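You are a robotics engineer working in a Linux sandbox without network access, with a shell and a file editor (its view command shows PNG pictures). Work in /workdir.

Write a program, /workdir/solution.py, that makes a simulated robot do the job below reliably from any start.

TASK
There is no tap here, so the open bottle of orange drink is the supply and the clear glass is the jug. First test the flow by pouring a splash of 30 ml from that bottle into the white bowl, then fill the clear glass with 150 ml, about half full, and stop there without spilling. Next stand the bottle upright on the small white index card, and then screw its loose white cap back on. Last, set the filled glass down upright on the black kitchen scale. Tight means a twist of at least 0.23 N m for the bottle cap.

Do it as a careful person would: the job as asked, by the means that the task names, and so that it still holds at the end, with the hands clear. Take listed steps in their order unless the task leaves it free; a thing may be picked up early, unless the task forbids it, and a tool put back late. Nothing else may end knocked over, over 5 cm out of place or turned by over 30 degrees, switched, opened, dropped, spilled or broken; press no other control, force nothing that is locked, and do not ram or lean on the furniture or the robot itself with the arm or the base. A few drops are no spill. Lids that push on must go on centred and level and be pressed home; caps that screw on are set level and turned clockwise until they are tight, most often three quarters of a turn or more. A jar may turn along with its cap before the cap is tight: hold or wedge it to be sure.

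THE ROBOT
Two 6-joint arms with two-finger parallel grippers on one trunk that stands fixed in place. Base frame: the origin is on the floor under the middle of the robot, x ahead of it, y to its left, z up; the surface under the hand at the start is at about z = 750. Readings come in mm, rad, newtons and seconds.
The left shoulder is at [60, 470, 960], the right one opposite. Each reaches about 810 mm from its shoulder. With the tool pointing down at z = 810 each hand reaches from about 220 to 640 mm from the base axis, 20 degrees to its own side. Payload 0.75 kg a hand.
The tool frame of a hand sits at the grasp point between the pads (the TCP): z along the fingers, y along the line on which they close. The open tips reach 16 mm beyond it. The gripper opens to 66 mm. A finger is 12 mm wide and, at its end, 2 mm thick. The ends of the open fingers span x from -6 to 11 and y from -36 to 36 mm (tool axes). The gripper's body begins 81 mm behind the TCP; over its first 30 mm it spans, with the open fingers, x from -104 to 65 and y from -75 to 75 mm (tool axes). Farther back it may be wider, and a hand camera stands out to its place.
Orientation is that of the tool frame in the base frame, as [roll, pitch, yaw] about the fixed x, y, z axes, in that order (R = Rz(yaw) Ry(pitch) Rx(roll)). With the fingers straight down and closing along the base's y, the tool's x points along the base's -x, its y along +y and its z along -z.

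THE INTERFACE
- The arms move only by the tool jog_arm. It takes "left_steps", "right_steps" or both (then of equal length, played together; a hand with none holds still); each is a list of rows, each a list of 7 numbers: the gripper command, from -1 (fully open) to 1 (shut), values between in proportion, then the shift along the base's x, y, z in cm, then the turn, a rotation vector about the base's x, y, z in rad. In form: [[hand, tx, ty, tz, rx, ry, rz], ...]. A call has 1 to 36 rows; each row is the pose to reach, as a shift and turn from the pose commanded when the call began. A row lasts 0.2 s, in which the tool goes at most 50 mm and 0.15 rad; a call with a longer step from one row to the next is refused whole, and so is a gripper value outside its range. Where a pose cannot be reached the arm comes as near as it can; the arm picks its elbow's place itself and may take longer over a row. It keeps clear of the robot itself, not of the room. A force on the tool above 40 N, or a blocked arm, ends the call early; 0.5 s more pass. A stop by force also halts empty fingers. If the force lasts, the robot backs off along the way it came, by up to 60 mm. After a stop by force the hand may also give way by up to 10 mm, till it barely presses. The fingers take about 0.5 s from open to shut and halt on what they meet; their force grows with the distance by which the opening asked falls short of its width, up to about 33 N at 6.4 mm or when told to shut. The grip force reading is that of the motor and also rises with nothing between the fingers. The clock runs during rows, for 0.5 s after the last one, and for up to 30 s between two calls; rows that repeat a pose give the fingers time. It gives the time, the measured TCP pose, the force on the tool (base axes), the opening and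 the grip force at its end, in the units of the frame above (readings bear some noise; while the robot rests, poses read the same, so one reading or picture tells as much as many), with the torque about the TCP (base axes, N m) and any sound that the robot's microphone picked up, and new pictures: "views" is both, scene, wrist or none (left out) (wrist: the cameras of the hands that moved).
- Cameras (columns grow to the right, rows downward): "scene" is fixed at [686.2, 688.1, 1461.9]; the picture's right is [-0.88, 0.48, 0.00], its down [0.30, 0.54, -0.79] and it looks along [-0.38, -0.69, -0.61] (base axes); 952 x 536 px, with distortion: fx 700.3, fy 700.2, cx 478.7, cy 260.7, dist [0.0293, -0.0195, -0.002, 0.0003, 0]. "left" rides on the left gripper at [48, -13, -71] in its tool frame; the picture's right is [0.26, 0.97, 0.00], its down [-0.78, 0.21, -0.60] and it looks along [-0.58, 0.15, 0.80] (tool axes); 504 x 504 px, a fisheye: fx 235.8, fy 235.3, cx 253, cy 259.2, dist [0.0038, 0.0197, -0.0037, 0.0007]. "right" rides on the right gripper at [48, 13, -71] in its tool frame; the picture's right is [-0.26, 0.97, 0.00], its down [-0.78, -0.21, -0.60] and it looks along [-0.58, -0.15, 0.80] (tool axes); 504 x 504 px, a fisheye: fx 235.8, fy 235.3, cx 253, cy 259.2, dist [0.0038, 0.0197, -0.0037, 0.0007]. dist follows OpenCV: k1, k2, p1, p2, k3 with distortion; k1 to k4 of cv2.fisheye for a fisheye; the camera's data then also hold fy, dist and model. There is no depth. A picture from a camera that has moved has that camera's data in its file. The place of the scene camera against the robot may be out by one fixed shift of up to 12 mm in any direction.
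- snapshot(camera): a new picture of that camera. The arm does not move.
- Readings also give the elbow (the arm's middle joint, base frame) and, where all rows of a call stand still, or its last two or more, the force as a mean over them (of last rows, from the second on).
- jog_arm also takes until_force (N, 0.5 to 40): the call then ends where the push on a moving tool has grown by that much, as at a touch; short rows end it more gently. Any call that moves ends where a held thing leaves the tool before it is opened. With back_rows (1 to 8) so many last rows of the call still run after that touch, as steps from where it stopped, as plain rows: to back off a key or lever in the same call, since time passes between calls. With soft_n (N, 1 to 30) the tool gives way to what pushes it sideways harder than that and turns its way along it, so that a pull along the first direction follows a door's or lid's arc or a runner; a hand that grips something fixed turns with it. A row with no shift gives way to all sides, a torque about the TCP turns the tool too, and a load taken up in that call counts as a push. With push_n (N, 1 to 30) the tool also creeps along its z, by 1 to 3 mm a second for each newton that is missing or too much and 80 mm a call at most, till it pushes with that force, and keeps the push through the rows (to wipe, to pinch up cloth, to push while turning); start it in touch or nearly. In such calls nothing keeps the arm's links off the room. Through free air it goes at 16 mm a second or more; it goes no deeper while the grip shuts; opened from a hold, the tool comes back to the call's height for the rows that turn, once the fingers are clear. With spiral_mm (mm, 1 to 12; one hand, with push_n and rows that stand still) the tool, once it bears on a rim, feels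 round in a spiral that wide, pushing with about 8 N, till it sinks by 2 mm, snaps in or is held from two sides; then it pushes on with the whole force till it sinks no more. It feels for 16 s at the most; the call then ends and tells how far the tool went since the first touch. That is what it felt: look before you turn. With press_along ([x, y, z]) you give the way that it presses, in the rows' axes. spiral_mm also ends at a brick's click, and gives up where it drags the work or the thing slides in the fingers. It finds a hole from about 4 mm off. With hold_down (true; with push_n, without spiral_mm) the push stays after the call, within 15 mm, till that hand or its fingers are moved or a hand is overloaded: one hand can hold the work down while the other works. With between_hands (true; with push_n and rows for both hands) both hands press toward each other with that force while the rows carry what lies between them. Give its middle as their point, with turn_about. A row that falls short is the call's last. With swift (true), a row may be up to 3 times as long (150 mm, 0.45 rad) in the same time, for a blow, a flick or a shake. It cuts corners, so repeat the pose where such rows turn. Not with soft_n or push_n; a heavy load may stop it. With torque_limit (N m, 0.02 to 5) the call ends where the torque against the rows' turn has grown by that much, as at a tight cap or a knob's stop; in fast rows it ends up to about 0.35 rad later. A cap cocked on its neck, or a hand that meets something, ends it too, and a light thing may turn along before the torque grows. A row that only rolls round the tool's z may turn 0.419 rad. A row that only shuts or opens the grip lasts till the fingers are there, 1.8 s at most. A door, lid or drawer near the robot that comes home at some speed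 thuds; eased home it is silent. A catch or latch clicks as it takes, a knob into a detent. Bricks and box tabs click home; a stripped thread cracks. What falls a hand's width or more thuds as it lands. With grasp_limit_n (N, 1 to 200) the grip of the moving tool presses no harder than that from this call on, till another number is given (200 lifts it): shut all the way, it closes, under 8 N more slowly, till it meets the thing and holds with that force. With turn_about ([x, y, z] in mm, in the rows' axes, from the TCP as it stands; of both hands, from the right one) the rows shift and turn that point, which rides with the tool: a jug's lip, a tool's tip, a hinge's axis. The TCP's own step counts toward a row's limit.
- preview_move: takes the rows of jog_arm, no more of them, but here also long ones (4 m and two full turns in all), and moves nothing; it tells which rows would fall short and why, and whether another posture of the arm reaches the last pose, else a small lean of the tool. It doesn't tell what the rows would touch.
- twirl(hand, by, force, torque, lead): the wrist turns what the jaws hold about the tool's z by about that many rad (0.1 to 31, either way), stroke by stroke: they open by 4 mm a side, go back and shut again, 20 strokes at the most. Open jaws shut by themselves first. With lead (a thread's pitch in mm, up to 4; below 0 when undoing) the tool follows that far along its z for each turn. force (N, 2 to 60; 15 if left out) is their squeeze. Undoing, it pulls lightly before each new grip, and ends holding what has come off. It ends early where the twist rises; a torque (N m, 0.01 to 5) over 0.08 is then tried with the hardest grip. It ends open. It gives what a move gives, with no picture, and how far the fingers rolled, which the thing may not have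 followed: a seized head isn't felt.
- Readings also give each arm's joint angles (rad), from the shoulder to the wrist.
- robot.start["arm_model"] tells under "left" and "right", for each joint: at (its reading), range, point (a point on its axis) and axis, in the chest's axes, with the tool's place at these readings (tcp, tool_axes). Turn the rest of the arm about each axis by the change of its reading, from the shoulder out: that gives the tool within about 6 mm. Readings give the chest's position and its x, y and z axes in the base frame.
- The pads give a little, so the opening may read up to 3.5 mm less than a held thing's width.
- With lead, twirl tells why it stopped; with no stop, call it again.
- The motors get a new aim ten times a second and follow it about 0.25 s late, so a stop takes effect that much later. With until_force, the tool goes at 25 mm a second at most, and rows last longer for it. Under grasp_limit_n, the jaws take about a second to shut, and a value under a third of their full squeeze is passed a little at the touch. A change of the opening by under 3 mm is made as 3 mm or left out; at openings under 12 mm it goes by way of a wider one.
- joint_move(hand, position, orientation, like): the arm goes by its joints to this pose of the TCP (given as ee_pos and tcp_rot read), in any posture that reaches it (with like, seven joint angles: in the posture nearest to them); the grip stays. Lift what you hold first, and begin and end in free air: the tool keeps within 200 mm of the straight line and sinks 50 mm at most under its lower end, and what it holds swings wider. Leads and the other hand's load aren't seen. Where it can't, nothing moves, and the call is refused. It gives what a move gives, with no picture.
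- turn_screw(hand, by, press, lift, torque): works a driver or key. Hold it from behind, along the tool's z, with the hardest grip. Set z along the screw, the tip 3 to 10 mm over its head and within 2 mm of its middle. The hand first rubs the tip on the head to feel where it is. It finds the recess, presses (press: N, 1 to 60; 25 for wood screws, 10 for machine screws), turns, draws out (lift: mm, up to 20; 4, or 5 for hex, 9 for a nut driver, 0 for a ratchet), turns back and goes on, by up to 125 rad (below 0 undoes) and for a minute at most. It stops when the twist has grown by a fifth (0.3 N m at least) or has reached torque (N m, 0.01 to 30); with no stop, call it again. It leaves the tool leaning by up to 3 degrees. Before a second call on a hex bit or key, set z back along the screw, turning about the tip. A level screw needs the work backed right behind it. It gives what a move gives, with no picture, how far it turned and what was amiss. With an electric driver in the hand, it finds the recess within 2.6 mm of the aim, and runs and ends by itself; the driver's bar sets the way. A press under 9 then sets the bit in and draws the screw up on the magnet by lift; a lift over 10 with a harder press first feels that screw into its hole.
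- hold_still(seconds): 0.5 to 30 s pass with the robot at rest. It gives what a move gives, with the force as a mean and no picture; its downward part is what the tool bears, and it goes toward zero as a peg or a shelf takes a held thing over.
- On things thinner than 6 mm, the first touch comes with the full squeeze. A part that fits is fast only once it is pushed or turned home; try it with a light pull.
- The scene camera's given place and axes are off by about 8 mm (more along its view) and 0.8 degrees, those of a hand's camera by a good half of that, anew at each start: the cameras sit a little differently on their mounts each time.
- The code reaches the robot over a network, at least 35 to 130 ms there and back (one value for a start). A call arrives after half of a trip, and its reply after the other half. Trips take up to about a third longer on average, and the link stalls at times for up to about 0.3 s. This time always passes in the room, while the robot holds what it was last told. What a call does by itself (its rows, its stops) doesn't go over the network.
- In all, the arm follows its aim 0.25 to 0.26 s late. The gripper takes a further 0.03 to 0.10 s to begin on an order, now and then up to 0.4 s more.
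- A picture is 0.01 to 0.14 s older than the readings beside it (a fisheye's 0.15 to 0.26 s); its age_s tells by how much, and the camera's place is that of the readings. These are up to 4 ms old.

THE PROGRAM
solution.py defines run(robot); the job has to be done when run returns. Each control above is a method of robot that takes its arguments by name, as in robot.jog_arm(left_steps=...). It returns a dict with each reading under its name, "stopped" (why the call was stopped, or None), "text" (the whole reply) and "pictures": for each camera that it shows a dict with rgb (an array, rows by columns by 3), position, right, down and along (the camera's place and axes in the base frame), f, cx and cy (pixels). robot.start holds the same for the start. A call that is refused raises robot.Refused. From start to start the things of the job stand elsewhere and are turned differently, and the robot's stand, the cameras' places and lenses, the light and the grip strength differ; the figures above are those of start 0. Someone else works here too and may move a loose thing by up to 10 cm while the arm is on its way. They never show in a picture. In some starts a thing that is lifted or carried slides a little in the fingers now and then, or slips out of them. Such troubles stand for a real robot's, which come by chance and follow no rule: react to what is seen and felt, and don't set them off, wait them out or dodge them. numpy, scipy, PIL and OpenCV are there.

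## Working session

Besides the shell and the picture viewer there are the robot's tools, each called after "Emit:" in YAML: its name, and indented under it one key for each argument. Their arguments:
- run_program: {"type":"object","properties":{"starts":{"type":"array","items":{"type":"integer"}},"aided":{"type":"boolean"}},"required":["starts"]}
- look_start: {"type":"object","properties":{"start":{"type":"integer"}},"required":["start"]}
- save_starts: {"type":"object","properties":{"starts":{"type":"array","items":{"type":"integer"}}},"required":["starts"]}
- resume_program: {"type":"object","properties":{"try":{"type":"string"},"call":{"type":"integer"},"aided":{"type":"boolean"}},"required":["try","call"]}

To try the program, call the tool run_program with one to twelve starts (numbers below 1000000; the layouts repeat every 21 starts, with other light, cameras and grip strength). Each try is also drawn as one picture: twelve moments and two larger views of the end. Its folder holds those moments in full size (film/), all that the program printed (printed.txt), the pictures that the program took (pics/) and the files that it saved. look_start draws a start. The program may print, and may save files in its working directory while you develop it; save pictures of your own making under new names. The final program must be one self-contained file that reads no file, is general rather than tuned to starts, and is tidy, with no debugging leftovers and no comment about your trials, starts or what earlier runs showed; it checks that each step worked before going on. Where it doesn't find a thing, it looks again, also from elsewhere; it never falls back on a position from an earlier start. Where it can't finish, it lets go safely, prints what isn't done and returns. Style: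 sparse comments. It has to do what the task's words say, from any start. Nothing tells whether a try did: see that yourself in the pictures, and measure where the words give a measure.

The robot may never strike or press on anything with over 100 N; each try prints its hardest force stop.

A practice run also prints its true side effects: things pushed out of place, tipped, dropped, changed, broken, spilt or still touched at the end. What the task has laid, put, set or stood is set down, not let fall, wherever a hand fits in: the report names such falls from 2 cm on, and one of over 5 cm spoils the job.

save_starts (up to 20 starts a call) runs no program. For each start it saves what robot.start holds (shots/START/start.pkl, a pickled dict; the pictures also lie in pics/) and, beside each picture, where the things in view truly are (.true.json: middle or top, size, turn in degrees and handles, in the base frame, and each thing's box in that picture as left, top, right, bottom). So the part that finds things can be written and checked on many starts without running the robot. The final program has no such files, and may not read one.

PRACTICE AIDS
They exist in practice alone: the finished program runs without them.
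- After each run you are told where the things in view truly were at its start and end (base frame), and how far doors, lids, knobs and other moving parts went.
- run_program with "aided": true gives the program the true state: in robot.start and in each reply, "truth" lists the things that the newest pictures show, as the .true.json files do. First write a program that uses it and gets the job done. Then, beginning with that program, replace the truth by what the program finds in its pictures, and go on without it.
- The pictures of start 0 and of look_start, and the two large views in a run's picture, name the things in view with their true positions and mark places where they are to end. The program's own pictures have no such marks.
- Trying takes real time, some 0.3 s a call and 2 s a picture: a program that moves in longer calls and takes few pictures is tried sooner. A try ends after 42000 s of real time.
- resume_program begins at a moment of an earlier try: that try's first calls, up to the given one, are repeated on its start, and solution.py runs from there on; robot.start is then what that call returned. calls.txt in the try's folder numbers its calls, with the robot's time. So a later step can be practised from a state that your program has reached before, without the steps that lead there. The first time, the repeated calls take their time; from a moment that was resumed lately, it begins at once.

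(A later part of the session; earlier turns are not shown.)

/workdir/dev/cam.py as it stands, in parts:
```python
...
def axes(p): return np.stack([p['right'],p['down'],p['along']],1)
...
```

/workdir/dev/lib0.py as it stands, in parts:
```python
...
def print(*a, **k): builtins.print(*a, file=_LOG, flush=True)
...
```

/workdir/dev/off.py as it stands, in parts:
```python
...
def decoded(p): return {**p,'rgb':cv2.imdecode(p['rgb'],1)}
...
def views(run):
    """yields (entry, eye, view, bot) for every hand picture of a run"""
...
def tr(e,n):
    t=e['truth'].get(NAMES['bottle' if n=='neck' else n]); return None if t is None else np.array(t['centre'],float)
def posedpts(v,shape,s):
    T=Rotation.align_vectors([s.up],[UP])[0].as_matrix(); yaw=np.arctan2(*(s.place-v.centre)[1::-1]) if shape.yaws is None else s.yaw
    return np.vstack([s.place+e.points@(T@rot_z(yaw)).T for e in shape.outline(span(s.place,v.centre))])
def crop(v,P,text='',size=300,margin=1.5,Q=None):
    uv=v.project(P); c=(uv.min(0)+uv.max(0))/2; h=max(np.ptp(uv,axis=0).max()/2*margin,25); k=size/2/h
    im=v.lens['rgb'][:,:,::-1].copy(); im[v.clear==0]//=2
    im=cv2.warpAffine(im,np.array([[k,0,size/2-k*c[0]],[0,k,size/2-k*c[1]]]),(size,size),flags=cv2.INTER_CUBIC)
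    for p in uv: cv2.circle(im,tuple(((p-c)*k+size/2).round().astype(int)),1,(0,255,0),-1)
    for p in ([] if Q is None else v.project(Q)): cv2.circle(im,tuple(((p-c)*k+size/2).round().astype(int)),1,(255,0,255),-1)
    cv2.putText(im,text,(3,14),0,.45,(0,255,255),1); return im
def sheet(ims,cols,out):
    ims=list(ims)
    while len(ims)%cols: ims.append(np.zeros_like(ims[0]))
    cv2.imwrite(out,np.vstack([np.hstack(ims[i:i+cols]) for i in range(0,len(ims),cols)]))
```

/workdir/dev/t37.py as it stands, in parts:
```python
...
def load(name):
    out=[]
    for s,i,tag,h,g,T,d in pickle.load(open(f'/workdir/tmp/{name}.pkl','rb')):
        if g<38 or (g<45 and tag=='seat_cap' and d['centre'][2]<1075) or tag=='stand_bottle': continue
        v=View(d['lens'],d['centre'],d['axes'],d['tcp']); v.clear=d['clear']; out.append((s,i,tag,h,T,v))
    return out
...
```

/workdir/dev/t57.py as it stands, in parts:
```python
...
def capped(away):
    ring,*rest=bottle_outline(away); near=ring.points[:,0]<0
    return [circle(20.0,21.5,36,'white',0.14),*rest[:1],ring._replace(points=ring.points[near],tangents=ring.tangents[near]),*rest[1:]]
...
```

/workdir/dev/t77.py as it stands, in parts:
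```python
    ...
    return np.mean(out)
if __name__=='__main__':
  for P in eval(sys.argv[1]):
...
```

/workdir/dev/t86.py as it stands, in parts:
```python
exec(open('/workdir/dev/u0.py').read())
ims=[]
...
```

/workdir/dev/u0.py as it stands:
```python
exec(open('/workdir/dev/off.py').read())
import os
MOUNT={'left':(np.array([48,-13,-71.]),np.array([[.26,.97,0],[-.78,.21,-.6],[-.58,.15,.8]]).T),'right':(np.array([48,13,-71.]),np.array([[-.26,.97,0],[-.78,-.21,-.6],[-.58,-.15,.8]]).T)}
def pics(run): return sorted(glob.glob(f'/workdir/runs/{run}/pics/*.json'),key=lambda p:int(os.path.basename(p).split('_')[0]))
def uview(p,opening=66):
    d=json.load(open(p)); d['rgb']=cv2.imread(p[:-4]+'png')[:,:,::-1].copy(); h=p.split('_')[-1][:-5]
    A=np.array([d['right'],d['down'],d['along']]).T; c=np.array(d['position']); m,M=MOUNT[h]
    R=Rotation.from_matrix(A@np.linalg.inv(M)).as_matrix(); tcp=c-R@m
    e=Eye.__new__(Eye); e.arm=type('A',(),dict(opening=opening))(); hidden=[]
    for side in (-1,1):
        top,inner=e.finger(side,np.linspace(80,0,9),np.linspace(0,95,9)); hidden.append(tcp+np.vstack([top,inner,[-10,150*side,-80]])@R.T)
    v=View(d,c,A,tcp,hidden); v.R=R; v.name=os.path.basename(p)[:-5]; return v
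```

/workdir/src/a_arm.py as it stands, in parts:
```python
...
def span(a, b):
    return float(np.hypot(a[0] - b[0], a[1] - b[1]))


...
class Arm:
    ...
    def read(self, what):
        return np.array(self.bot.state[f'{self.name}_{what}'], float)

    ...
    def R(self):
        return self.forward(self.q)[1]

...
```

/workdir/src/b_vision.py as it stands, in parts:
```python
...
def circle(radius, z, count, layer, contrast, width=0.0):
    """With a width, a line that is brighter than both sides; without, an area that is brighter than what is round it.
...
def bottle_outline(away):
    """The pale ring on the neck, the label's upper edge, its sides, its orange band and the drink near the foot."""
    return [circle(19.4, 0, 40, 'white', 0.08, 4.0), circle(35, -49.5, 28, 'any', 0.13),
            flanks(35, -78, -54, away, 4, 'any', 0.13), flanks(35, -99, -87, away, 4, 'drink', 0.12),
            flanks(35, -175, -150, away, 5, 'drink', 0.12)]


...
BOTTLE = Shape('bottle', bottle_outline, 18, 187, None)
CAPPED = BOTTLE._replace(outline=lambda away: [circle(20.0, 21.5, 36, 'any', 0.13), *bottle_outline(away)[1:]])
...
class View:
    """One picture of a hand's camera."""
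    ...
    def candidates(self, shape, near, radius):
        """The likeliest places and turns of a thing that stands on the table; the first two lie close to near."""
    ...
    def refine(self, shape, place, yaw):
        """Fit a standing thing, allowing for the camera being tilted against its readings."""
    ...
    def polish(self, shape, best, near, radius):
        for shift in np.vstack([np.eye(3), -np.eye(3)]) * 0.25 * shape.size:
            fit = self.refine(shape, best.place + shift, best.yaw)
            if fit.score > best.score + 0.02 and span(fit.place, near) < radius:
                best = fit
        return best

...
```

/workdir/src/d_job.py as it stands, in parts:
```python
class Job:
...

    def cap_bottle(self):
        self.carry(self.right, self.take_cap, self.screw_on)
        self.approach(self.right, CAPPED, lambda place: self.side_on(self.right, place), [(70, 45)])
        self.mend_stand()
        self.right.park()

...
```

View /workdir/view/a.png

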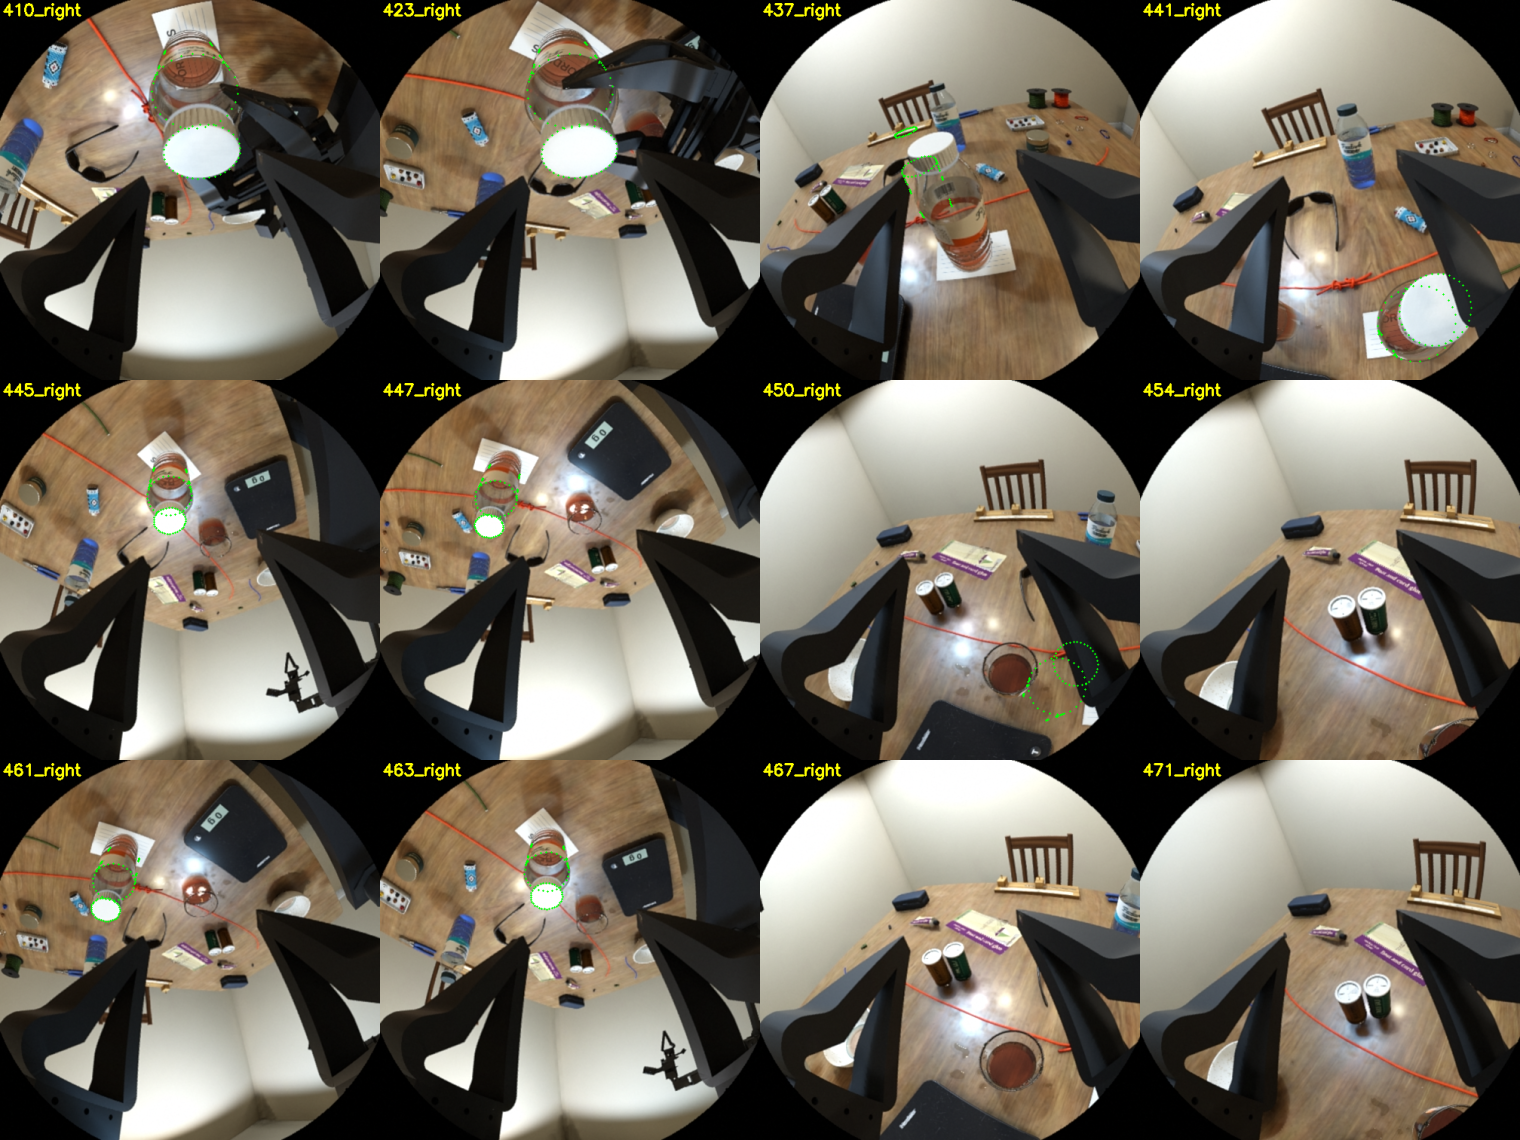

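```bash
cd /workdir; cat > dev/t87.py <<'E'
exec(open('/workdir/dev/u0.py').read())
END={105:(464,-206),106:(483,-207),107:(492,-180),108:(528,-133),110:(498,-175),111:(449,-210),112:(533,-134),113:(477,-189),114:(542,-178),115:(533,-159),116:(548,-164)}
S=[]
def keep(v,xy,name): S.append(dict(lens={**v.lens,'rgb':cv2.imencode('.png',v.lens['rgb'][:,:,::-1])[1]},centre=v.centre,axes=v.axes,tcp=v.tcp,clear=np.packbits(v.clear),xy=np.array(xy,float),name=name))
for n,xy in END.items():
    P=[p for p in pics(f'029_start{n}') if 'right' in p]
    if n==113:
        for p in P[-10:]:
            if int(os.path.basename(p)[:3]) in (437,445,447,461): keep(uview(p),xy,f'{n}')
        continue
    for p in P[-6:]:
        v=uview(p)
        if v.R[2,0]>.9 and span(v.tcp,xy)<130: keep(v,xy,f'{n}'); break
for run in sorted(glob.glob('/workdir/runs/027_*')+glob.glob('/workdir/runs/024_*')):
    for e,eye,v,b in views(os.path.basename(run)):
        if e['tag']=='cap_bottle' and eye.arm.name=='right' and v.axes[2,2]<0 and eye.arm.R[2,0]>.9 and tr(e,'cap')[2]>940: keep(v,tr(e,'bottle')[:2],run[-3:]); break
pickle.dump(S,open('/workdir/tmp/capped.pkl','wb')); print(len(S))
E
timeout 500 python3 dev/t87.py; cat > dev/t88.py <<'E'
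exec(open('/workdir/dev/u0.py').read())
def mk(s):
    v=View(decoded(s['lens']),s['centre'],s['axes'],s['tcp']); v.lens['rgb']=v.lens['rgb']; v.clear=np.unpackbits(s['clear'])[:504*504].reshape(504,504); return v
S=pickle.load(open('/workdir/tmp/capped.pkl','rb'))
def mk(s):
    v=View({**s['lens'],'rgb':cv2.imdecode(s['lens']['rgb'],1)[:,:,::-1].copy()},s['centre'],s['axes'],s['tcp']); v.clear=np.unpackbits(s['clear'])[:504*504].reshape(504,504); return v
SHAPES={'any':CAPPED,'white':BOTTLE._replace(outline=lambda away:[circle(20.0,21.5,36,'white',0.12),*bottle_outline(away)[1:]])}
if __name__=='__main__':
    name=sys.argv[1]; out=[]; ims=[]
    for s in S:
        v=mk(s); sh=SHAPES[name]; r=260 if v.tcp[2]>1060 else 130
        fits=[v.refine(sh,*c) for c in v.candidates(sh,s['xy'],r)]
        near=max([f for f in fits if span(f.level,s['xy'])<32],key=lambda f:f.score,default=None); near=near and v.polish(sh,near,s['xy'],60)
        far=max([f.score for f in fits if span(f.level,s['xy'])>=45],default=0)
        out.append(f"{s['name']}:{near.score if near else 0:.2f}/{far:.2f}")
        if near: ims.append(crop(v,posedpts(v,sh,near),out[-1],220))
    print(name,*out); sheet(ims,8,f'/workdir/view/{name}.png')
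E
(timeout 400 python3 dev/t88.py any & timeout 400 python3 dev/t88.py white; wait)
```

```text
29
white 105:0.78/0.60 106:0.71/0.61 107:0.74/0.43 108:0.73/0.65 110:0.78/0.55 111:0.65/0.54 112:0.70/0.43 113:0.65/0.62 113:0.81/0.62 113:0.72/0.54 113:0.74/0.57 114:0.78/0.47 115:0.73/0.56 116:0.80/0.53 rt0:0.85/0.51 t20:0.83/0.64 rt4:0.77/0.57 rt9:0.82/0.54 t57:0.76/0.60 t58:0.73/0.53 t59:0.77/0.55 t60:0.85/0.57 t61:0.77/0.48 t62:0.80/0.48 t66:0.75/0.51 t67:0.79/0.59 t69:0.73/0.48 t72:0.78/0.49 t73:0.81/0.53
any 105:0.82/0.61 106:0.71/0.76 107:0.74/0.66 108:0.74/0.66 110:0.80/0.65 111:0.71/0.67 112:0.72/0.56 113:0.49/0.65 113:0.74/0.65 113:0.72/0.76 113:0.73/0.76 114:0.76/0.66 115:0.75/0.72 116:0.80/0.58 rt0:0.82/0.62 t20:0.82/0.71 rt4:0.78/0.60 rt9:0.80/0.62 t57:0.77/0.60 t58:0.79/0.66 t59:0.77/0.63 t60:0.84/0.69 t61:0.77/0.61 t62:0.80/0.63 t66:0.75/0.69 t67:0.79/0.68 t69:0.72/0.57 t72:0.79/0.55 t73:0.81/0.68
```

```bash
cd /workdir; ls; wc -l src/*
```

```text
dev
old
pics
runs
shots
solution.py
src
start0
tmp
view
  409 src/a_arm.py
  344 src/b_vision.py
  221 src/c_pour.py
  660 src/d_job.py
 1634 total
```

```bash
cd /workdir; cat src/d_job.py
```

```text
class Job:
    # Hand, its place, its yaw and pitch, and the spot on the table that it then overlooks.
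    VIEWS = [('left', (400, 280, 1090), (-1.2, 1.5), (430, 230)), ('right', (360, -160, 1090), (0.8, 1.2), (440, -80)),
             ('left', (420, 170, 1090), (-1.2, 1.2), (430, 80)), ('right', (420, -240, 1090), (1.2, 1.3), (450, -170)),
             ('left', (310, 200, 1070), (-1.2, 1.35), (370, 110)), ('left', (480, 400, 1090), (-0.6, 1.5), (430, 380))]
    SURE = {'bottle': 0.8, 'bowl': 0.75, 'glass': 0.75, 'cap': 0.8, 'card': 0.8, 'scale': 0.7}
    BODIES = {'bottle': [(36, 150), (20, 204)], 'glass': [(40, 92)], 'bowl': [(75, 68)]}
    CARRY = TABLE + 310
    # The cap is tight at these twists (N m) once it has been turned so far; its thread ends after three quarters of a turn.
    TURNS, TWISTS = (4.4, 4.85, 5.4), (0.7, 0.4, 0.3)

    def __init__(self, robot):
        self.bot = Bot(robot)
        self.left, self.right = self.bot.left, self.bot.right
        self.eyes = {arm: Eye(arm) for arm in (self.left, self.right)}
        self.place, self.yaw = {}, {}
        self.hold = None
        self.bottle, self.bottle_weight, self.most_slide = BOTTLE, 4.4, 6.5
        self.to_fill, self.short_pours = [BOWL, GLASS], 0
        self.gauges = {'bowl': BowlGauge(), 'glass': GlassGauge(self.eyes[self.right])}
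        self.card_up = UP
        self.to_left = np.zeros(3)
        self.turned = 0.0

    def note(self, shape, seen):
        self.place[shape.name], self.yaw[shape.name] = seen.level, seen.yaw

    def survey(self, shapes, arms):
        """Look over the table from one place after another, until these things are found."""
        best, used = {}, set()
        known = self.place.get(shapes[0].name)
        for name, p, angles, spot in sorted(self.VIEWS, key=lambda view: 0 if known is None else span(view[3], known)):
            arm = getattr(self.bot, name)
            wanted = [shape for shape in shapes if best.get(shape.name, 0) < self.SURE[shape.name]]
            if wanted and arm in arms:
                arm.travel(arm.inverse(np.array(p, float), tool(*angles)))
                used.add(arm)
                view = self.eyes[arm].look()
                for shape in wanted:
                    seen = view.find(shape, spot, 260)
                    if seen and seen.score > best.get(shape.name, self.SURE[shape.name] - 0.15):
                        best[shape.name] = seen.score
                        self.note(shape, seen)
        for arm in used - {arms[0]}:
            arm.park()
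        for shape in shapes:
            if shape.name not in best:
                raise Trouble(f'the {shape.name} was not found')

    def sight(self, arm, shape, radius, view=None):
        """Look for a thing near its last known place."""
        seen = (view or self.eyes[arm].look()).find(shape, self.place[shape.name], radius)
        if not seen or seen.score < self.SURE[shape.name] - 0.2:
            return None
        self.note(shape, seen)
        return seen

    def approach(self, arm, shape, pose, stations):
        """Near a thing by way of stations (so far back, so far up), looking at each.

        pose(place) gives the hand's offset from the thing and its orientation. Gives the pose and the true vertical.
        """
        for attempt in range(6):
            offset, R = pose(self.place[shape.name])
            up = UP
            for index, (back, rise) in enumerate(stations):
                expected = self.place[shape.name]
                p = expected + offset - R[:, 2] * back + UP * rise
                if index:
                    arm.line(p, tilt_to(up) @ R, within=2.5)
                else:
                    arm.travel(arm.inverse(p + UP * 30 * (attempt % 3), R))
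                    start = arm.p
                seen = self.sight(arm, shape, 30 if index else 130)
                if not seen or span(seen.level, expected) > (22 if index else 45):
                    break
                up = seen.up + up * (index > 0)
                up /= np.linalg.norm(up)
            else:
                return seen.level + offset, tilt_to(up) @ R, up
            if index:
                arm.line(start)
            if not seen:
                self.survey([shape], [arm])
        raise Trouble(f'the {shape.name} could not be approached')

    def room(self, arm, p, R, *others):
        """The gap between the hand and the nearest of these standing things."""
        return min(arm.room(p, R, self.place[name], radius, TABLE + top)
                   for name in others for radius, top in self.BODIES[name])

    def gap(self, p, radius, *others):
        """The gap between a thing carried low and the nearest of these standing things, as far as it matters."""
        return min(30, *(span(p, self.place[name]) - radius - self.BODIES[name][0][0] for name in others))

    def side_on(self, arm, place, rise=1.5, depth=9.0, askew=0.5, pitch=0.06):
        """A level hand, camera on top, with the fingertips round the bottle's axis; best turned outward by askew."""
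        def pose(turn):
            R = tool(arm.bearing(place) - arm.side * turn, pitch, np.pi)
            return UP * rise - depth * R[:, 2], R

        def merit(turn):
            offset, R = pose(turn)
            gap = min(self.room(arm, place + offset - back * R[:, 2], R, 'glass', 'bowl') for back in (0, 25, 50))
            return min(gap, 25) - 10 * abs(turn - askew) - max(arm.reach(place + offset, R) - Arm.EASY_REACH, 0)

        return pose(max(np.arange(askew / 2, 1.2, 0.05), key=merit))

    def from_above(self, arm, place, grip, others, steepest, reach, roll=0.0):
        """The steepest hand that reaches this place, clear of the standing things. grip(R) is its offset from the place."""
        def pose(angles):
            R = tool(arm.bearing(place) - arm.side * angles[0], angles[1], roll)
            return grip(R), R

        def merit(angles):
            offset, R = pose(angles)
            p = place + offset
            if not (arm.can(p, R, reach) and arm.can(p - R[:, 2] * 110, R)):
                return -1e3
            gap = min(self.room(arm, p - R[:, 2] * back, R, *others) for back in (0, 55, 110))
            return min(gap, 30) + 12 * angles[1] - 5 * abs(angles[0])

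        turns = np.arange(0.4 if roll else -1.5, 1.51, 0.15)
        angles = max(((turn, pitch) for turn in turns for pitch in np.arange(steepest, 0.5, -0.07)), key=merit)
        if merit(angles) == -1e3:
            raise Trouble(f'the {arm.name} hand cannot reach {np.round(place).tolist()}')
        return pose(angles)

    def carry(self, arm, take, use):
        """Take a thing and do something with it, gripping anew if it slides in the fingers or slips out."""
        for _ in range(10):
            try:
                try:
                    take(arm)
                    return use()
                except Slid as trouble:
                    print(f'Gripping anew, as {trouble}.')
                    self.put_back()
            except Lost as trouble:
                print(f'Looking for the {self.hold.shape.name}, as {trouble}.')
                arm.release()
                arm.line(arm.p + UP * 50)
                if span(arm.p, self.hold.origin[0]) > 60:
                    self.survey([self.hold.shape], [arm, self.left if arm is self.right else self.right])
        raise Trouble(f'gripping the {self.hold.shape.name} anew did not help')

    def set_down(self, p):
        """Lower what is held until it stands, which should be with the hand at about this place, and let go."""
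        arm = self.hold.arm
        arm.held_width -= 5
        arm.line(p + UP * 14, step=14, within=3)
        if not arm.lower(p[2] - 35):
            raise Lost('nothing took the weight of the held thing')
        arm.release(arm.opening + 10)
        if self.hold.shape is GLASS:
            arm.set_opening(30)
            arm.line(arm.p + UP * 50, step=12)
        else:
            arm.set_opening(66)
            arm.line(arm.p - arm.R[:, 2] * 70 + UP * 45)

    def put_back(self):
        hold = self.hold
        p, R = hold.origin
        hold.arm.held_width -= 5
        hold.inspect()
        if hold.shape is CAP:
            hold.arm.travel(hold.arm.inverse(p + UP * 35, R))
        else:
            if hold.shape is not GLASS:
                away = at(p + R @ hold.first - self.place['glass'], 0)
                p = p + away * max(90 / np.linalg.norm(away) - 1, 0)
            hold.arm.line(at(p, max(hold.arm.p[2], p[2] + 35)), hold.upright(R), step=20, within=6)
        self.set_down(p + UP * hold.slide)

    def take_bottle(self, arm):
        """Take the bottle by its neck and lift it off the table."""
        for _ in range(4):
            p, R, up = self.approach(arm, self.bottle, lambda place: self.side_on(arm, place), [(100, 80), (45, 5), (0, 0)])
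            if np.linalg.norm(p - arm.p) > 1.5:
                arm.line(p, R, within=2)
            if 33 < arm.set_opening(0) < 43:
                hold = self.hold = Hold(self.eyes[arm], self.bottle, self.place['bottle'], up)
                if hold.seen and hold.point[0] > -7 and 1 < hold.point[2] < 11:
                    arm.held_width, arm.load = 34.8, self.bottle_weight
                    arm.pick_up(42)
                    return self.check_bottle()
            arm.release()
            arm.line(arm.p - arm.R[:, 2] * 60)
        raise Trouble('the bottle could not be gripped')

    def check_bottle(self, slide=9.5):
        if self.hold.inspect() and (self.hold.point[0] < -slide or self.hold.point[2] > 15):
            self.most_slide += 0.7
            raise Slid('the bottle has slid')

    def hoist_bottle(self):
        self.hold.arm.hoist(self.CARRY, lambda p: self.gap(p, 36, 'glass', 'bowl'))
        self.check_bottle()

    def beside_glass(self, spout, place):
        """The right hand's pose in which its camera is beside the glass, as high as the drink is to rise."""
        arm = self.right
        for away in range(90, 260, 10):
            for turn in (0.3, 0.45, 0.6):
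                yaw = arm.bearing(place) + turn
                p, R = place - away * heading(yaw) - UP * 38, tool(yaw, 0.6)
                if arm.can(p, R, 535) and arm.room_to(p, R, *spout.pose(1.5, spout.over)) > 45:
                    return p, R
        raise Trouble('the glass cannot be watched')

    def overlook_glass(self, spout):
        p, R = self.beside_glass(spout, spout.place)
        if span(self.right.p, p) > 60:
            self.right.travel(self.right.inverse(p + UP * 175, R))
        return p, R

    def watch_glass(self, spout):
        """Bring the right camera down beside the glass. Gives whether the glass is still there."""
        arm = self.right
        p, R = self.overlook_glass(spout)
        for rise in (175, 135, 205):
            arm.line(p + UP * rise, R)
            seen = self.eyes[arm].look().find(GLASS, spout.place, 55)
            if seen and seen.score > 0.55:
                p, R = self.beside_glass(spout, seen.level)
                arm.line(p + UP * 62, tilt_to(seen.up) @ R, step=18)
                if arm.lower(p[2] + 10, 10):
                    break
                arm.line(p, tilt_to(seen.up) @ R, step=8, within=2.5)
                self.gauges['glass'].face(seen.level, seen.up)
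                return True
        return False

    def pour_into(self, spout):
        gauge = self.gauges[spout.shape.name]
        if spout.shape is GLASS:
            spout.hover()
            self.overlook_glass(spout)
        for _ in range(4):
            if not spout.search(3):
                self.right.park()
                if not spout.search():
                    raise Trouble(f'the {spout.shape.name} was not found')
            found = spout.place
            watched = spout.shape is BOWL or self.watch_glass(spout)
            if watched and spout.aim() and span(spout.place, found) < 25 and gauge.ready(spout):
                amount = spout.pour(gauge)
                print(f'The {spout.shape.name} holds about {amount:.0f} ml.')
                if amount < gauge.TARGET - gauge.SLACK:
                    self.short_pours += 1
                    raise (Slid if self.short_pours < 2 else Trouble)('the bottle gave too little')
                self.left.load = self.bottle_weight = self.bottle_weight - 0.01 * gauge.TARGET
                return
            self.right.park()
        raise Trouble(f'the bottle could not be brought over the {spout.shape.name}')

    def pour_all(self):
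        self.hoist_bottle()
        for shape in list(self.to_fill):
            # With the lip sunk between the fingers, the drink would run over them.
            self.check_bottle(self.most_slide)
            spout = Spout(self.hold, shape, self.place[shape.name])
            try:
                self.pour_into(spout)
                self.to_fill.remove(shape)
            finally:
                self.place[shape.name] = spout.place
                spout.straighten()
                self.right.park()
        self.put_back()
        if not self.sight(self.left, BOTTLE, 40):
            self.survey([BOTTLE], [self.left])

    def pour(self):
        self.right.park()
        self.survey([BOTTLE, BOWL, GLASS], [self.left, self.right])
        self.carry(self.left, self.take_bottle, self.pour_all)
        self.left.park()

    def draw_card(self):
        """Where the left hand could not reach a bottle on the card, a fingertip draws the card a little nearer."""
        arm, far = self.right, span(self.place['card'], self.left.shoulder)

        def pose(place):
            return self.from_above(arm, place, lambda R: -R @ [11, 0, 16], ['bottle', 'glass'], 1.3, 535)

        if far > 805:
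            p, R, _ = self.approach(arm, CARD, pose, [(110, 0)])
            arm.set_opening(0)
            arm.line(p + UP * 22, R, step=14, within=2.5)
            if arm.lower(p[2] - 30):
                pull = at(self.left.shoulder - p, 0) * min(far - 795, 35) / far
                arm.follow(arm.straight(arm.p + pull, arm.R, 4.0), press=3.0)
            arm.line(arm.p + UP * 50)
            arm.release()

    def spot_on_card(self):
        """The card's middle, or so far along the card that the left hand can reach the bottle to hold it."""
        shifts = sorted(((along, across, 0) for along in range(-28, 29) for across in range(-4, 5)), key=np.linalg.norm)
        spots = self.place['card'] + shifts @ rot_z(self.yaw['card']).T
        return min(spots, key=lambda spot: max(span(spot + self.to_left, self.left.shoulder), 797))

    def stand_bottle(self):
        arm, seen_by_left = self.right, self.place['bottle']

        def over_card(card):
            offset, R = self.side_on(arm, at(card, TABLE + 187))
            return offset + UP * 187, R

        def take(arm):
            self.take_bottle(arm)
            if span(seen_by_left, self.place['bottle']) < 40 and span(seen_by_left, self.place['card']) > 70:
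                self.to_left = at(seen_by_left - self.place['bottle'], 0)
< truncated lines 315-341 >
...eturn abs(along) < 40 and abs(across) < 17

    def onto_card(self):
        arm, hold, spot = self.right, self.hold, self.spot_on_card()
        way = [arm.p + (spot - arm.p) * u for u in np.linspace(0.3, 1, 8)]
        if arm.burden(arm.q) > 565 or min(self.gap(p, 36, 'glass') for p in way) < 12:
            self.hoist_bottle()
        R = self.side_on(arm, at(spot, TABLE + 187))[1]
        # The loaded hand droops, which swings the bottle's foot back.
        ahead = 6 * R[:, 2]
        arm.line(at(spot + ahead - R @ hold.point, arm.p[2]), hold.upright(R, self.card_up), step=18)
        self.check_bottle()
        self.place['bottle'] = at(spot, spot[2] + 185)
        self.set_down(at(spot + ahead - R @ hold.point, hold.origin[0][2] + hold.slide))

    def cap_pitch(self):
        """The steepest pitch at which the right hand can turn the cap on the bottle."""
        arm, p = self.right, self.place['bottle'] + UP * 28
        for pitch in np.arange(np.pi / 2, 0.55, -0.05):
            R = tool(arm.bearing(p) + 0.75, pitch)
            if arm.can(p, R, 535) and arm.can(p - R[:, 2] * 50, R, 550):
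                return pitch
        raise Trouble('the right hand cannot reach the top of the bottle')

    def cap_grip(self, R):
        """From the middle of the cap's top to the hand, with the fingertips 3 mm short of the cap's lower edge."""
        return at(-R @ [5, 0, 10], -12 - (R @ [11, 0, 16])[2])

    def take_cap(self, arm):
        def pose(place):
            return self.from_above(arm, place, self.cap_grip, ['bottle', 'glass'], self.cap_pitch(), 535)

        for _ in range(4):
            p, R, up = self.approach(arm, CAP, pose, [(110, 0), (25, 10)])
            arm.line(p + UP * 8, R, step=10, within=2)
            arm.line(p, R, step=4, within=2)
            if 36 < arm.set_opening(0) < 44:
                self.hold = Hold(self.eyes[arm], CAP, self.place['cap'], up)
                arm.held_width = arm.opening
                arm.line(arm.p + UP * 25, step=8)
                return arm.line(arm.p - arm.R[:, 2] * 60)
            arm.release()
            arm.line(arm.p - arm.R[:, 2] * 60)
        raise Trouble('the cap could not be gripped')

    def hold_bottle(self):
        """The left fingertips take the bottle's shoulder; the farther it stands, the lower, where it is wider.

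        Gives the place of the ring by the left arm's readings.
        """
        arm, seen_by_right = self.left, self.place['bottle']

        def pose(place):
            far = span(place, arm.shoulder)
            lower = np.clip(1.7 * (far - 806), 0, 25)
            return self.side_on(arm, place, -19 - lower, max(10, far - 789), 0.2, 0.06 + lower / 200)

        self.place['bottle'] = seen_by_right + self.to_left
        back = max(60.0, span(self.place['bottle'], arm.shoulder) - 750)
        _, _, up = self.approach(arm, self.bottle, pose, [(back + 50, 100), (back, 35)])
        for _ in range(3):
            offset, R = pose(self.place['bottle'])
            p = self.place['bottle'] + offset
            if np.linalg.norm(p - arm.p) < 6:
                break
            (arm.stretch if arm.reach(p, R) > arm.EASY_REACH else arm.line)(p, tilt_to(up) @ R)
            self.sight(arm, self.bottle, 20)
        arm.set_opening(0)
        if not self.clamped:
            arm.release()
        ring = self.place['bottle']
        self.place['bottle'] = seen_by_right if span(ring - self.to_left, seen_by_right) < 25 else ring - self.to_left
        return ring

    @property
    def clamped(self):
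        return self.left.grip > 0 and self.left.opening > 43

    def hands_off(self):
        with suppress(Trouble):
            self.right.line(self.right.p + UP * 40, within=8)
        self.right.park()
        # Open fingers would sink onto the bottle's shoulder if the arm still leaned on it.
        self.left.follow([self.left.q], learn=False, lean=-1)
        self.left.release()
        self.left.draw_in(min(520, self.left.reach(self.left.p, self.left.R) - 40))
        self.left.park()

    def stroke_yaws(self, pitch, ring):
        """The yaws from and to which the right hand can turn the cap beside the left hand."""
        arm, p = self.right, self.place['bottle'] + UP * 28
        for least in (8, 3, -2):
            runs = [[]]
            for yaw in arm.bearing(p) + np.arange(-0.8, 1.1, 0.1):
                R = tool(yaw, pitch)
                if arm.can(p, R) and arm.room_to(ring + UP * 24 + self.cap_grip(R), R, self.left.p, self.left.R) > least:
                    runs[-1].append(yaw)
                else:
                    runs.append([])
            yaws = max(runs, key=len)
            if len(yaws) > 5:
                return yaws[-1], max(yaws[0], yaws[-1] - 1.4)
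        raise Trouble('there is no room to turn the cap')

    def over_neck(self, R):
        """Bring the cap to just above the neck. Gives the place of the ring."""
        arm, hold = self.right, self.hold
        ring = self.place['bottle']
        for rise in (58, 45, 45):
            arm.line(ring + UP * rise - R @ hold.point, R, step=8, within=3)
            view = self.eyes[arm].look()
            hold.inspect(view)
            up = arm.R @ hold.axis
            seen = hold.hidden(view, (21, 0), (21, -15)).held(NECK, ring, up, 0.01, 12)
            if seen.score > 0.4:
                ring = seen.place + (up - UP) * rise
                if rise < 50 and span(ring, hold.place) < 5:
                    break
        return ring

    def check_cap(self):
        """A cap that is pressed off its middle can turn between the pads."""
        arm, hold = self.right, self.hold
        view, up = self.eyes[arm].look(), arm.R @ hold.axis
        level = view.held(CAP, hold.place, up, 0.02)
        free = view.held(CAP, level.place, up, 0.2)
        if free.score > level.score + 0.1 and free.up @ up < np.cos(0.17):
            arm.line(arm.p + UP * 25, step=8, within=6)
            raise Slid('the cap has turned in the fingers')

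    def seat_cap(self, R):
        """Hook the cap's near edge over the neck's lip, then level it: it sinks 9 mm, onto the thread."""
        arm, hold = self.right, self.hold
        arm.travel(arm.inverse(self.place['bottle'] - R @ [25, 0, 75], R))
        self.sight(arm, BOTTLE, 35)
        R = hold.upright(R)
        up, ahead, tilted = R @ hold.axis, np.cross(R[:, 1], UP), rot(-0.08 * R[:, 1]) @ R
        highest = -np.inf
        for short, past in ((8, 3), (6, 4), (9, 2), (5, 5), (7, 3), (10, 4)):
            neck, edge = self.over_neck(R) - 15 * (up - UP), hold.point - 15 * hold.axis
            arm.line(at(neck - short * ahead - tilted @ edge, arm.p[2]), tilted, step=6, within=1.2)
            if not arm.lower(arm.p[2] - 42, 3.0):
                break
            highest = max(highest, hold.place[2])
            arm.follow(arm.straight(at(neck + past * ahead - tilted @ edge, arm.p[2]), tilted, 1.2), press=3.0)
            arm.follow(arm.straight(arm.p + (arm.R - R) @ edge + ahead - 5 * UP, R, 1.2, 0.02, edge), press=3.0, rest=3)
            arm.relax()
            self.check_cap()
            if hold.place[2] < highest - 5.5:
                self.place['cap'], self.bottle = hold.place, CAPPED
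                return
            arm.line(arm.p + UP * (highest + 11 - hold.place[2]), step=6, within=4)
        raise Slid('the cap did not go onto the neck')

    def over_cap(self, R):
        """Bring the open hand to just above the cap on the bottle. Gives the middle of the cap's top."""
        arm = self.right
        if arm.grip > 0:
            arm.relax()
            arm.release(58)
            arm.line(arm.p + UP * 18, step=10, within=6)
        for rise in (18, 18, 60, 18, 18):
            expected = self.place['cap']
            arm.line(expected + self.cap_grip(R) + UP * rise, R, within=3)
            view = self.eyes[arm].look()
            seen = view.find(CAP._replace(height=210), expected, rise + 8)
            # An open neck is as round as the cap, but dark inside.
            if seen and seen.score > 0.5 and view.whiteness(seen.place, 12) > 115:
                self.place['cap'] = seen.place
                if rise < 20 and span(seen.place, expected) < 15:
                    return seen.place
        self.bottle = BOTTLE
        raise Lost('the cap is not on the bottle')

    def twist(self):
        """The twist between cap and bottle: the mean of what the two wrists feel."""
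        axis = self.right.R[:, 2]
        return float(self.right.read('wrist_torque') @ axis / axis[2] - self.left.read('wrist_torque')[2]) / 2

    def turn_cap(self, pose, stroke):
        """One stroke; near the end of the thread it goes in steps. Gives whether the cap is tight."""
        arm, start, before = self.right, self.right.R, self.turned
        free = float(np.clip(self.TURNS[0] - before, 0.15, stroke))
        angles = np.arange(free, stroke + 0.01, 0.12) if stroke - free > 0.6 else [free]
        for last, angle in zip([0, *angles], angles):
            steps = [0, *ease(int((angle - last) / 0.06) + 1)]
            stopped = arm.follow([pose(last + (angle - last) * u) for u in steps], press=3.0, rest=2)
            self.turned = before - rotvec(arm.R @ start.T)[2]
            if stopped or not self.clamped:
                break
            if self.twist() > np.interp(self.turned, self.TURNS, self.TWISTS, left=np.inf):
                return True
        return False

    def tighten_cap(self, stroke):
        """Turn the cap stroke by stroke. The hand's error differs between the two ends of a stroke, so both are measured."""
        arm = self.right
        initial = rot_z(stroke) @ arm.R
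        self.turned = 0.0
        end, top = self.over_cap(arm.R), self.over_cap(initial)
        shift, clamps = end - top, 1

        def pose(angle):
            R = rot_z(-angle) @ initial
            error = rot_z((stroke - angle) / 2) @ shift * np.sin(angle / 2) / np.sin(stroke / 2)
            return arm.inverse(top + error + self.cap_grip(R), R)

        for _ in range(int(8 / stroke) + 4):
            if not self.clamped and clamps < 4:
                clamps += 1
                self.hands_off()
                self.hold_bottle()
                arm.travel(arm.inverse(top + self.cap_grip(initial) + UP * 60, initial))
                top = self.over_cap(initial)
            arm.line(top + self.cap_grip(initial), initial, step=6, within=2)
            if 36 < arm.set_opening(0) < 44 and self.turn_cap(pose, stroke):
                self.over_cap(arm.R)
                return
            self.place['cap'] = top
            top = self.over_cap(initial)
        raise Trouble('the cap did not get tight')

    def screw_on(self):
        arm, hold = self.right, self.hold
        pitch = np.arcsin(-hold.origin[1][2, 2])
        arm.park()
        try:
            first, last = self.stroke_yaws(pitch, self.hold_bottle())
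            self.seat_cap(hold.upright(tool(last, pitch)))
            self.tighten_cap(first - last)
        finally:
            self.hands_off()

    def cap_bottle(self):
        self.carry(self.right, self.take_cap, self.screw_on)
        self.approach(self.right, CAPPED, lambda place: self.side_on(self.right, place), [(70, 45)])
        self.mend_stand()
        self.right.park()

    def on_rim(self, place):
        """A hand that pinches the glass's wall at one side, with the fingers' lower edges clear of the rim behind."""
        def grip(R):
            slope = np.tan(np.arcsin(-R[2, 2]) - 0.35)
            depth, side = np.clip(26 * slope, 14, 27), np.sign((self.left.shoulder - place) @ R[:, 1])
            return R @ [-1, 38 * side, -16] + np.cross(UP, R[:, 1]) * (depth / slope - 9) / 2 - UP * depth

        return self.from_above(self.left, place, grip, ['bottle', 'bowl'], 1.4, 535, np.pi)

    def take_glass(self, arm):
        self.approach(arm, SCALE, lambda place: self.on_rim(place + UP * 92), [(90, 190)])
        arm.set_opening(30)
        for _ in range(4):
            p, R, up = self.approach(arm, GLASS, self.on_rim, [(90, 60), (0, 45)])
            arm.line(p + UP * 36, R, step=10, within=2.5)
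            arm.line(p, R, step=8, within=2.5)
            if 1 < arm.set_opening(0) < 12:
                self.hold = Hold(self.eyes[arm], GLASS, self.place['glass'], up)
                arm.held_width, arm.load = 0.0, 4.2
                arm.pick_up(35)
                if self.hold.inspect() and self.hold.slide < 9:
                    return
                self.put_back()
            else:
                arm.release(30)
                arm.line(arm.p + UP * 50, step=12)
        raise Trouble('the glass could not be gripped')

    def onto_scale(self):
        arm, hold = self.left, self.hold
        arm.hoist(hold.origin[0][2] + 60, lambda p: self.gap(p, 80, 'bowl', 'bottle'))
        for _ in range(3):
            scale, R = self.place['scale'], hold.origin[1]
            R = hold.upright(rot_z(arm.bearing(scale) - arm.bearing(hold.origin[0])) @ R)
            arm.line(at(scale - R @ hold.point, arm.p[2]), R, step=14, turn=0.05)
            view = hold.eye.look()
            hold.inspect(view)
            seen = hold.hidden(view, (41, 0), (37, -92)).find(SCALE, scale, 110)
            if not seen or seen.score < self.SURE['scale'] or span(seen.level, scale) < 20:
                break
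            self.note(SCALE, seen)
        self.place['glass'] = hold.place
        self.set_down(at(arm.p, hold.origin[0][2] + 18 + hold.slide))

    def weigh_glass(self):
        self.survey([SCALE], [self.left, self.right])
        self.carry(self.left, self.take_glass, self.onto_scale)
        seen = self.eyes[self.left].look().find(GLASS._replace(height=110), self.place['glass'], 40)
        self.left.park()
        if not seen or seen.score < 0.3 or span(seen.level, self.place['scale']) > 45:
            raise Trouble('the glass does not stand on the scale')

    def steps(self):
        yield 'pour 30 ml into the bowl and 150 ml into the glass', self.pour
        yield 'stand the bottle on the card', self.stand_bottle
        yield 'screw the cap on', self.cap_bottle
        yield 'set the glass on the scale', self.weigh_glass

    def give_up(self):
        """Set down what is held and take the hands away."""
        with suppress(Trouble):
            if self.hold and self.hold.arm.held_width is not None:
                self.put_back()
        for arm in (self.right, self.left):
            with suppress(Trouble):
                if arm.held_width is None:
                    arm.release()
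                    arm.park()


def run(robot):
    job = Job(robot)
    steps = list(job.steps())
    for index, (_, step) in enumerate(steps):
        try:
            step()
        except Trouble as trouble:
            job.give_up()
            print(f'Stopped, as {trouble}. Not done:', '; '.join(name for name, _ in steps[index:]))
            return
    print('Done.')
```

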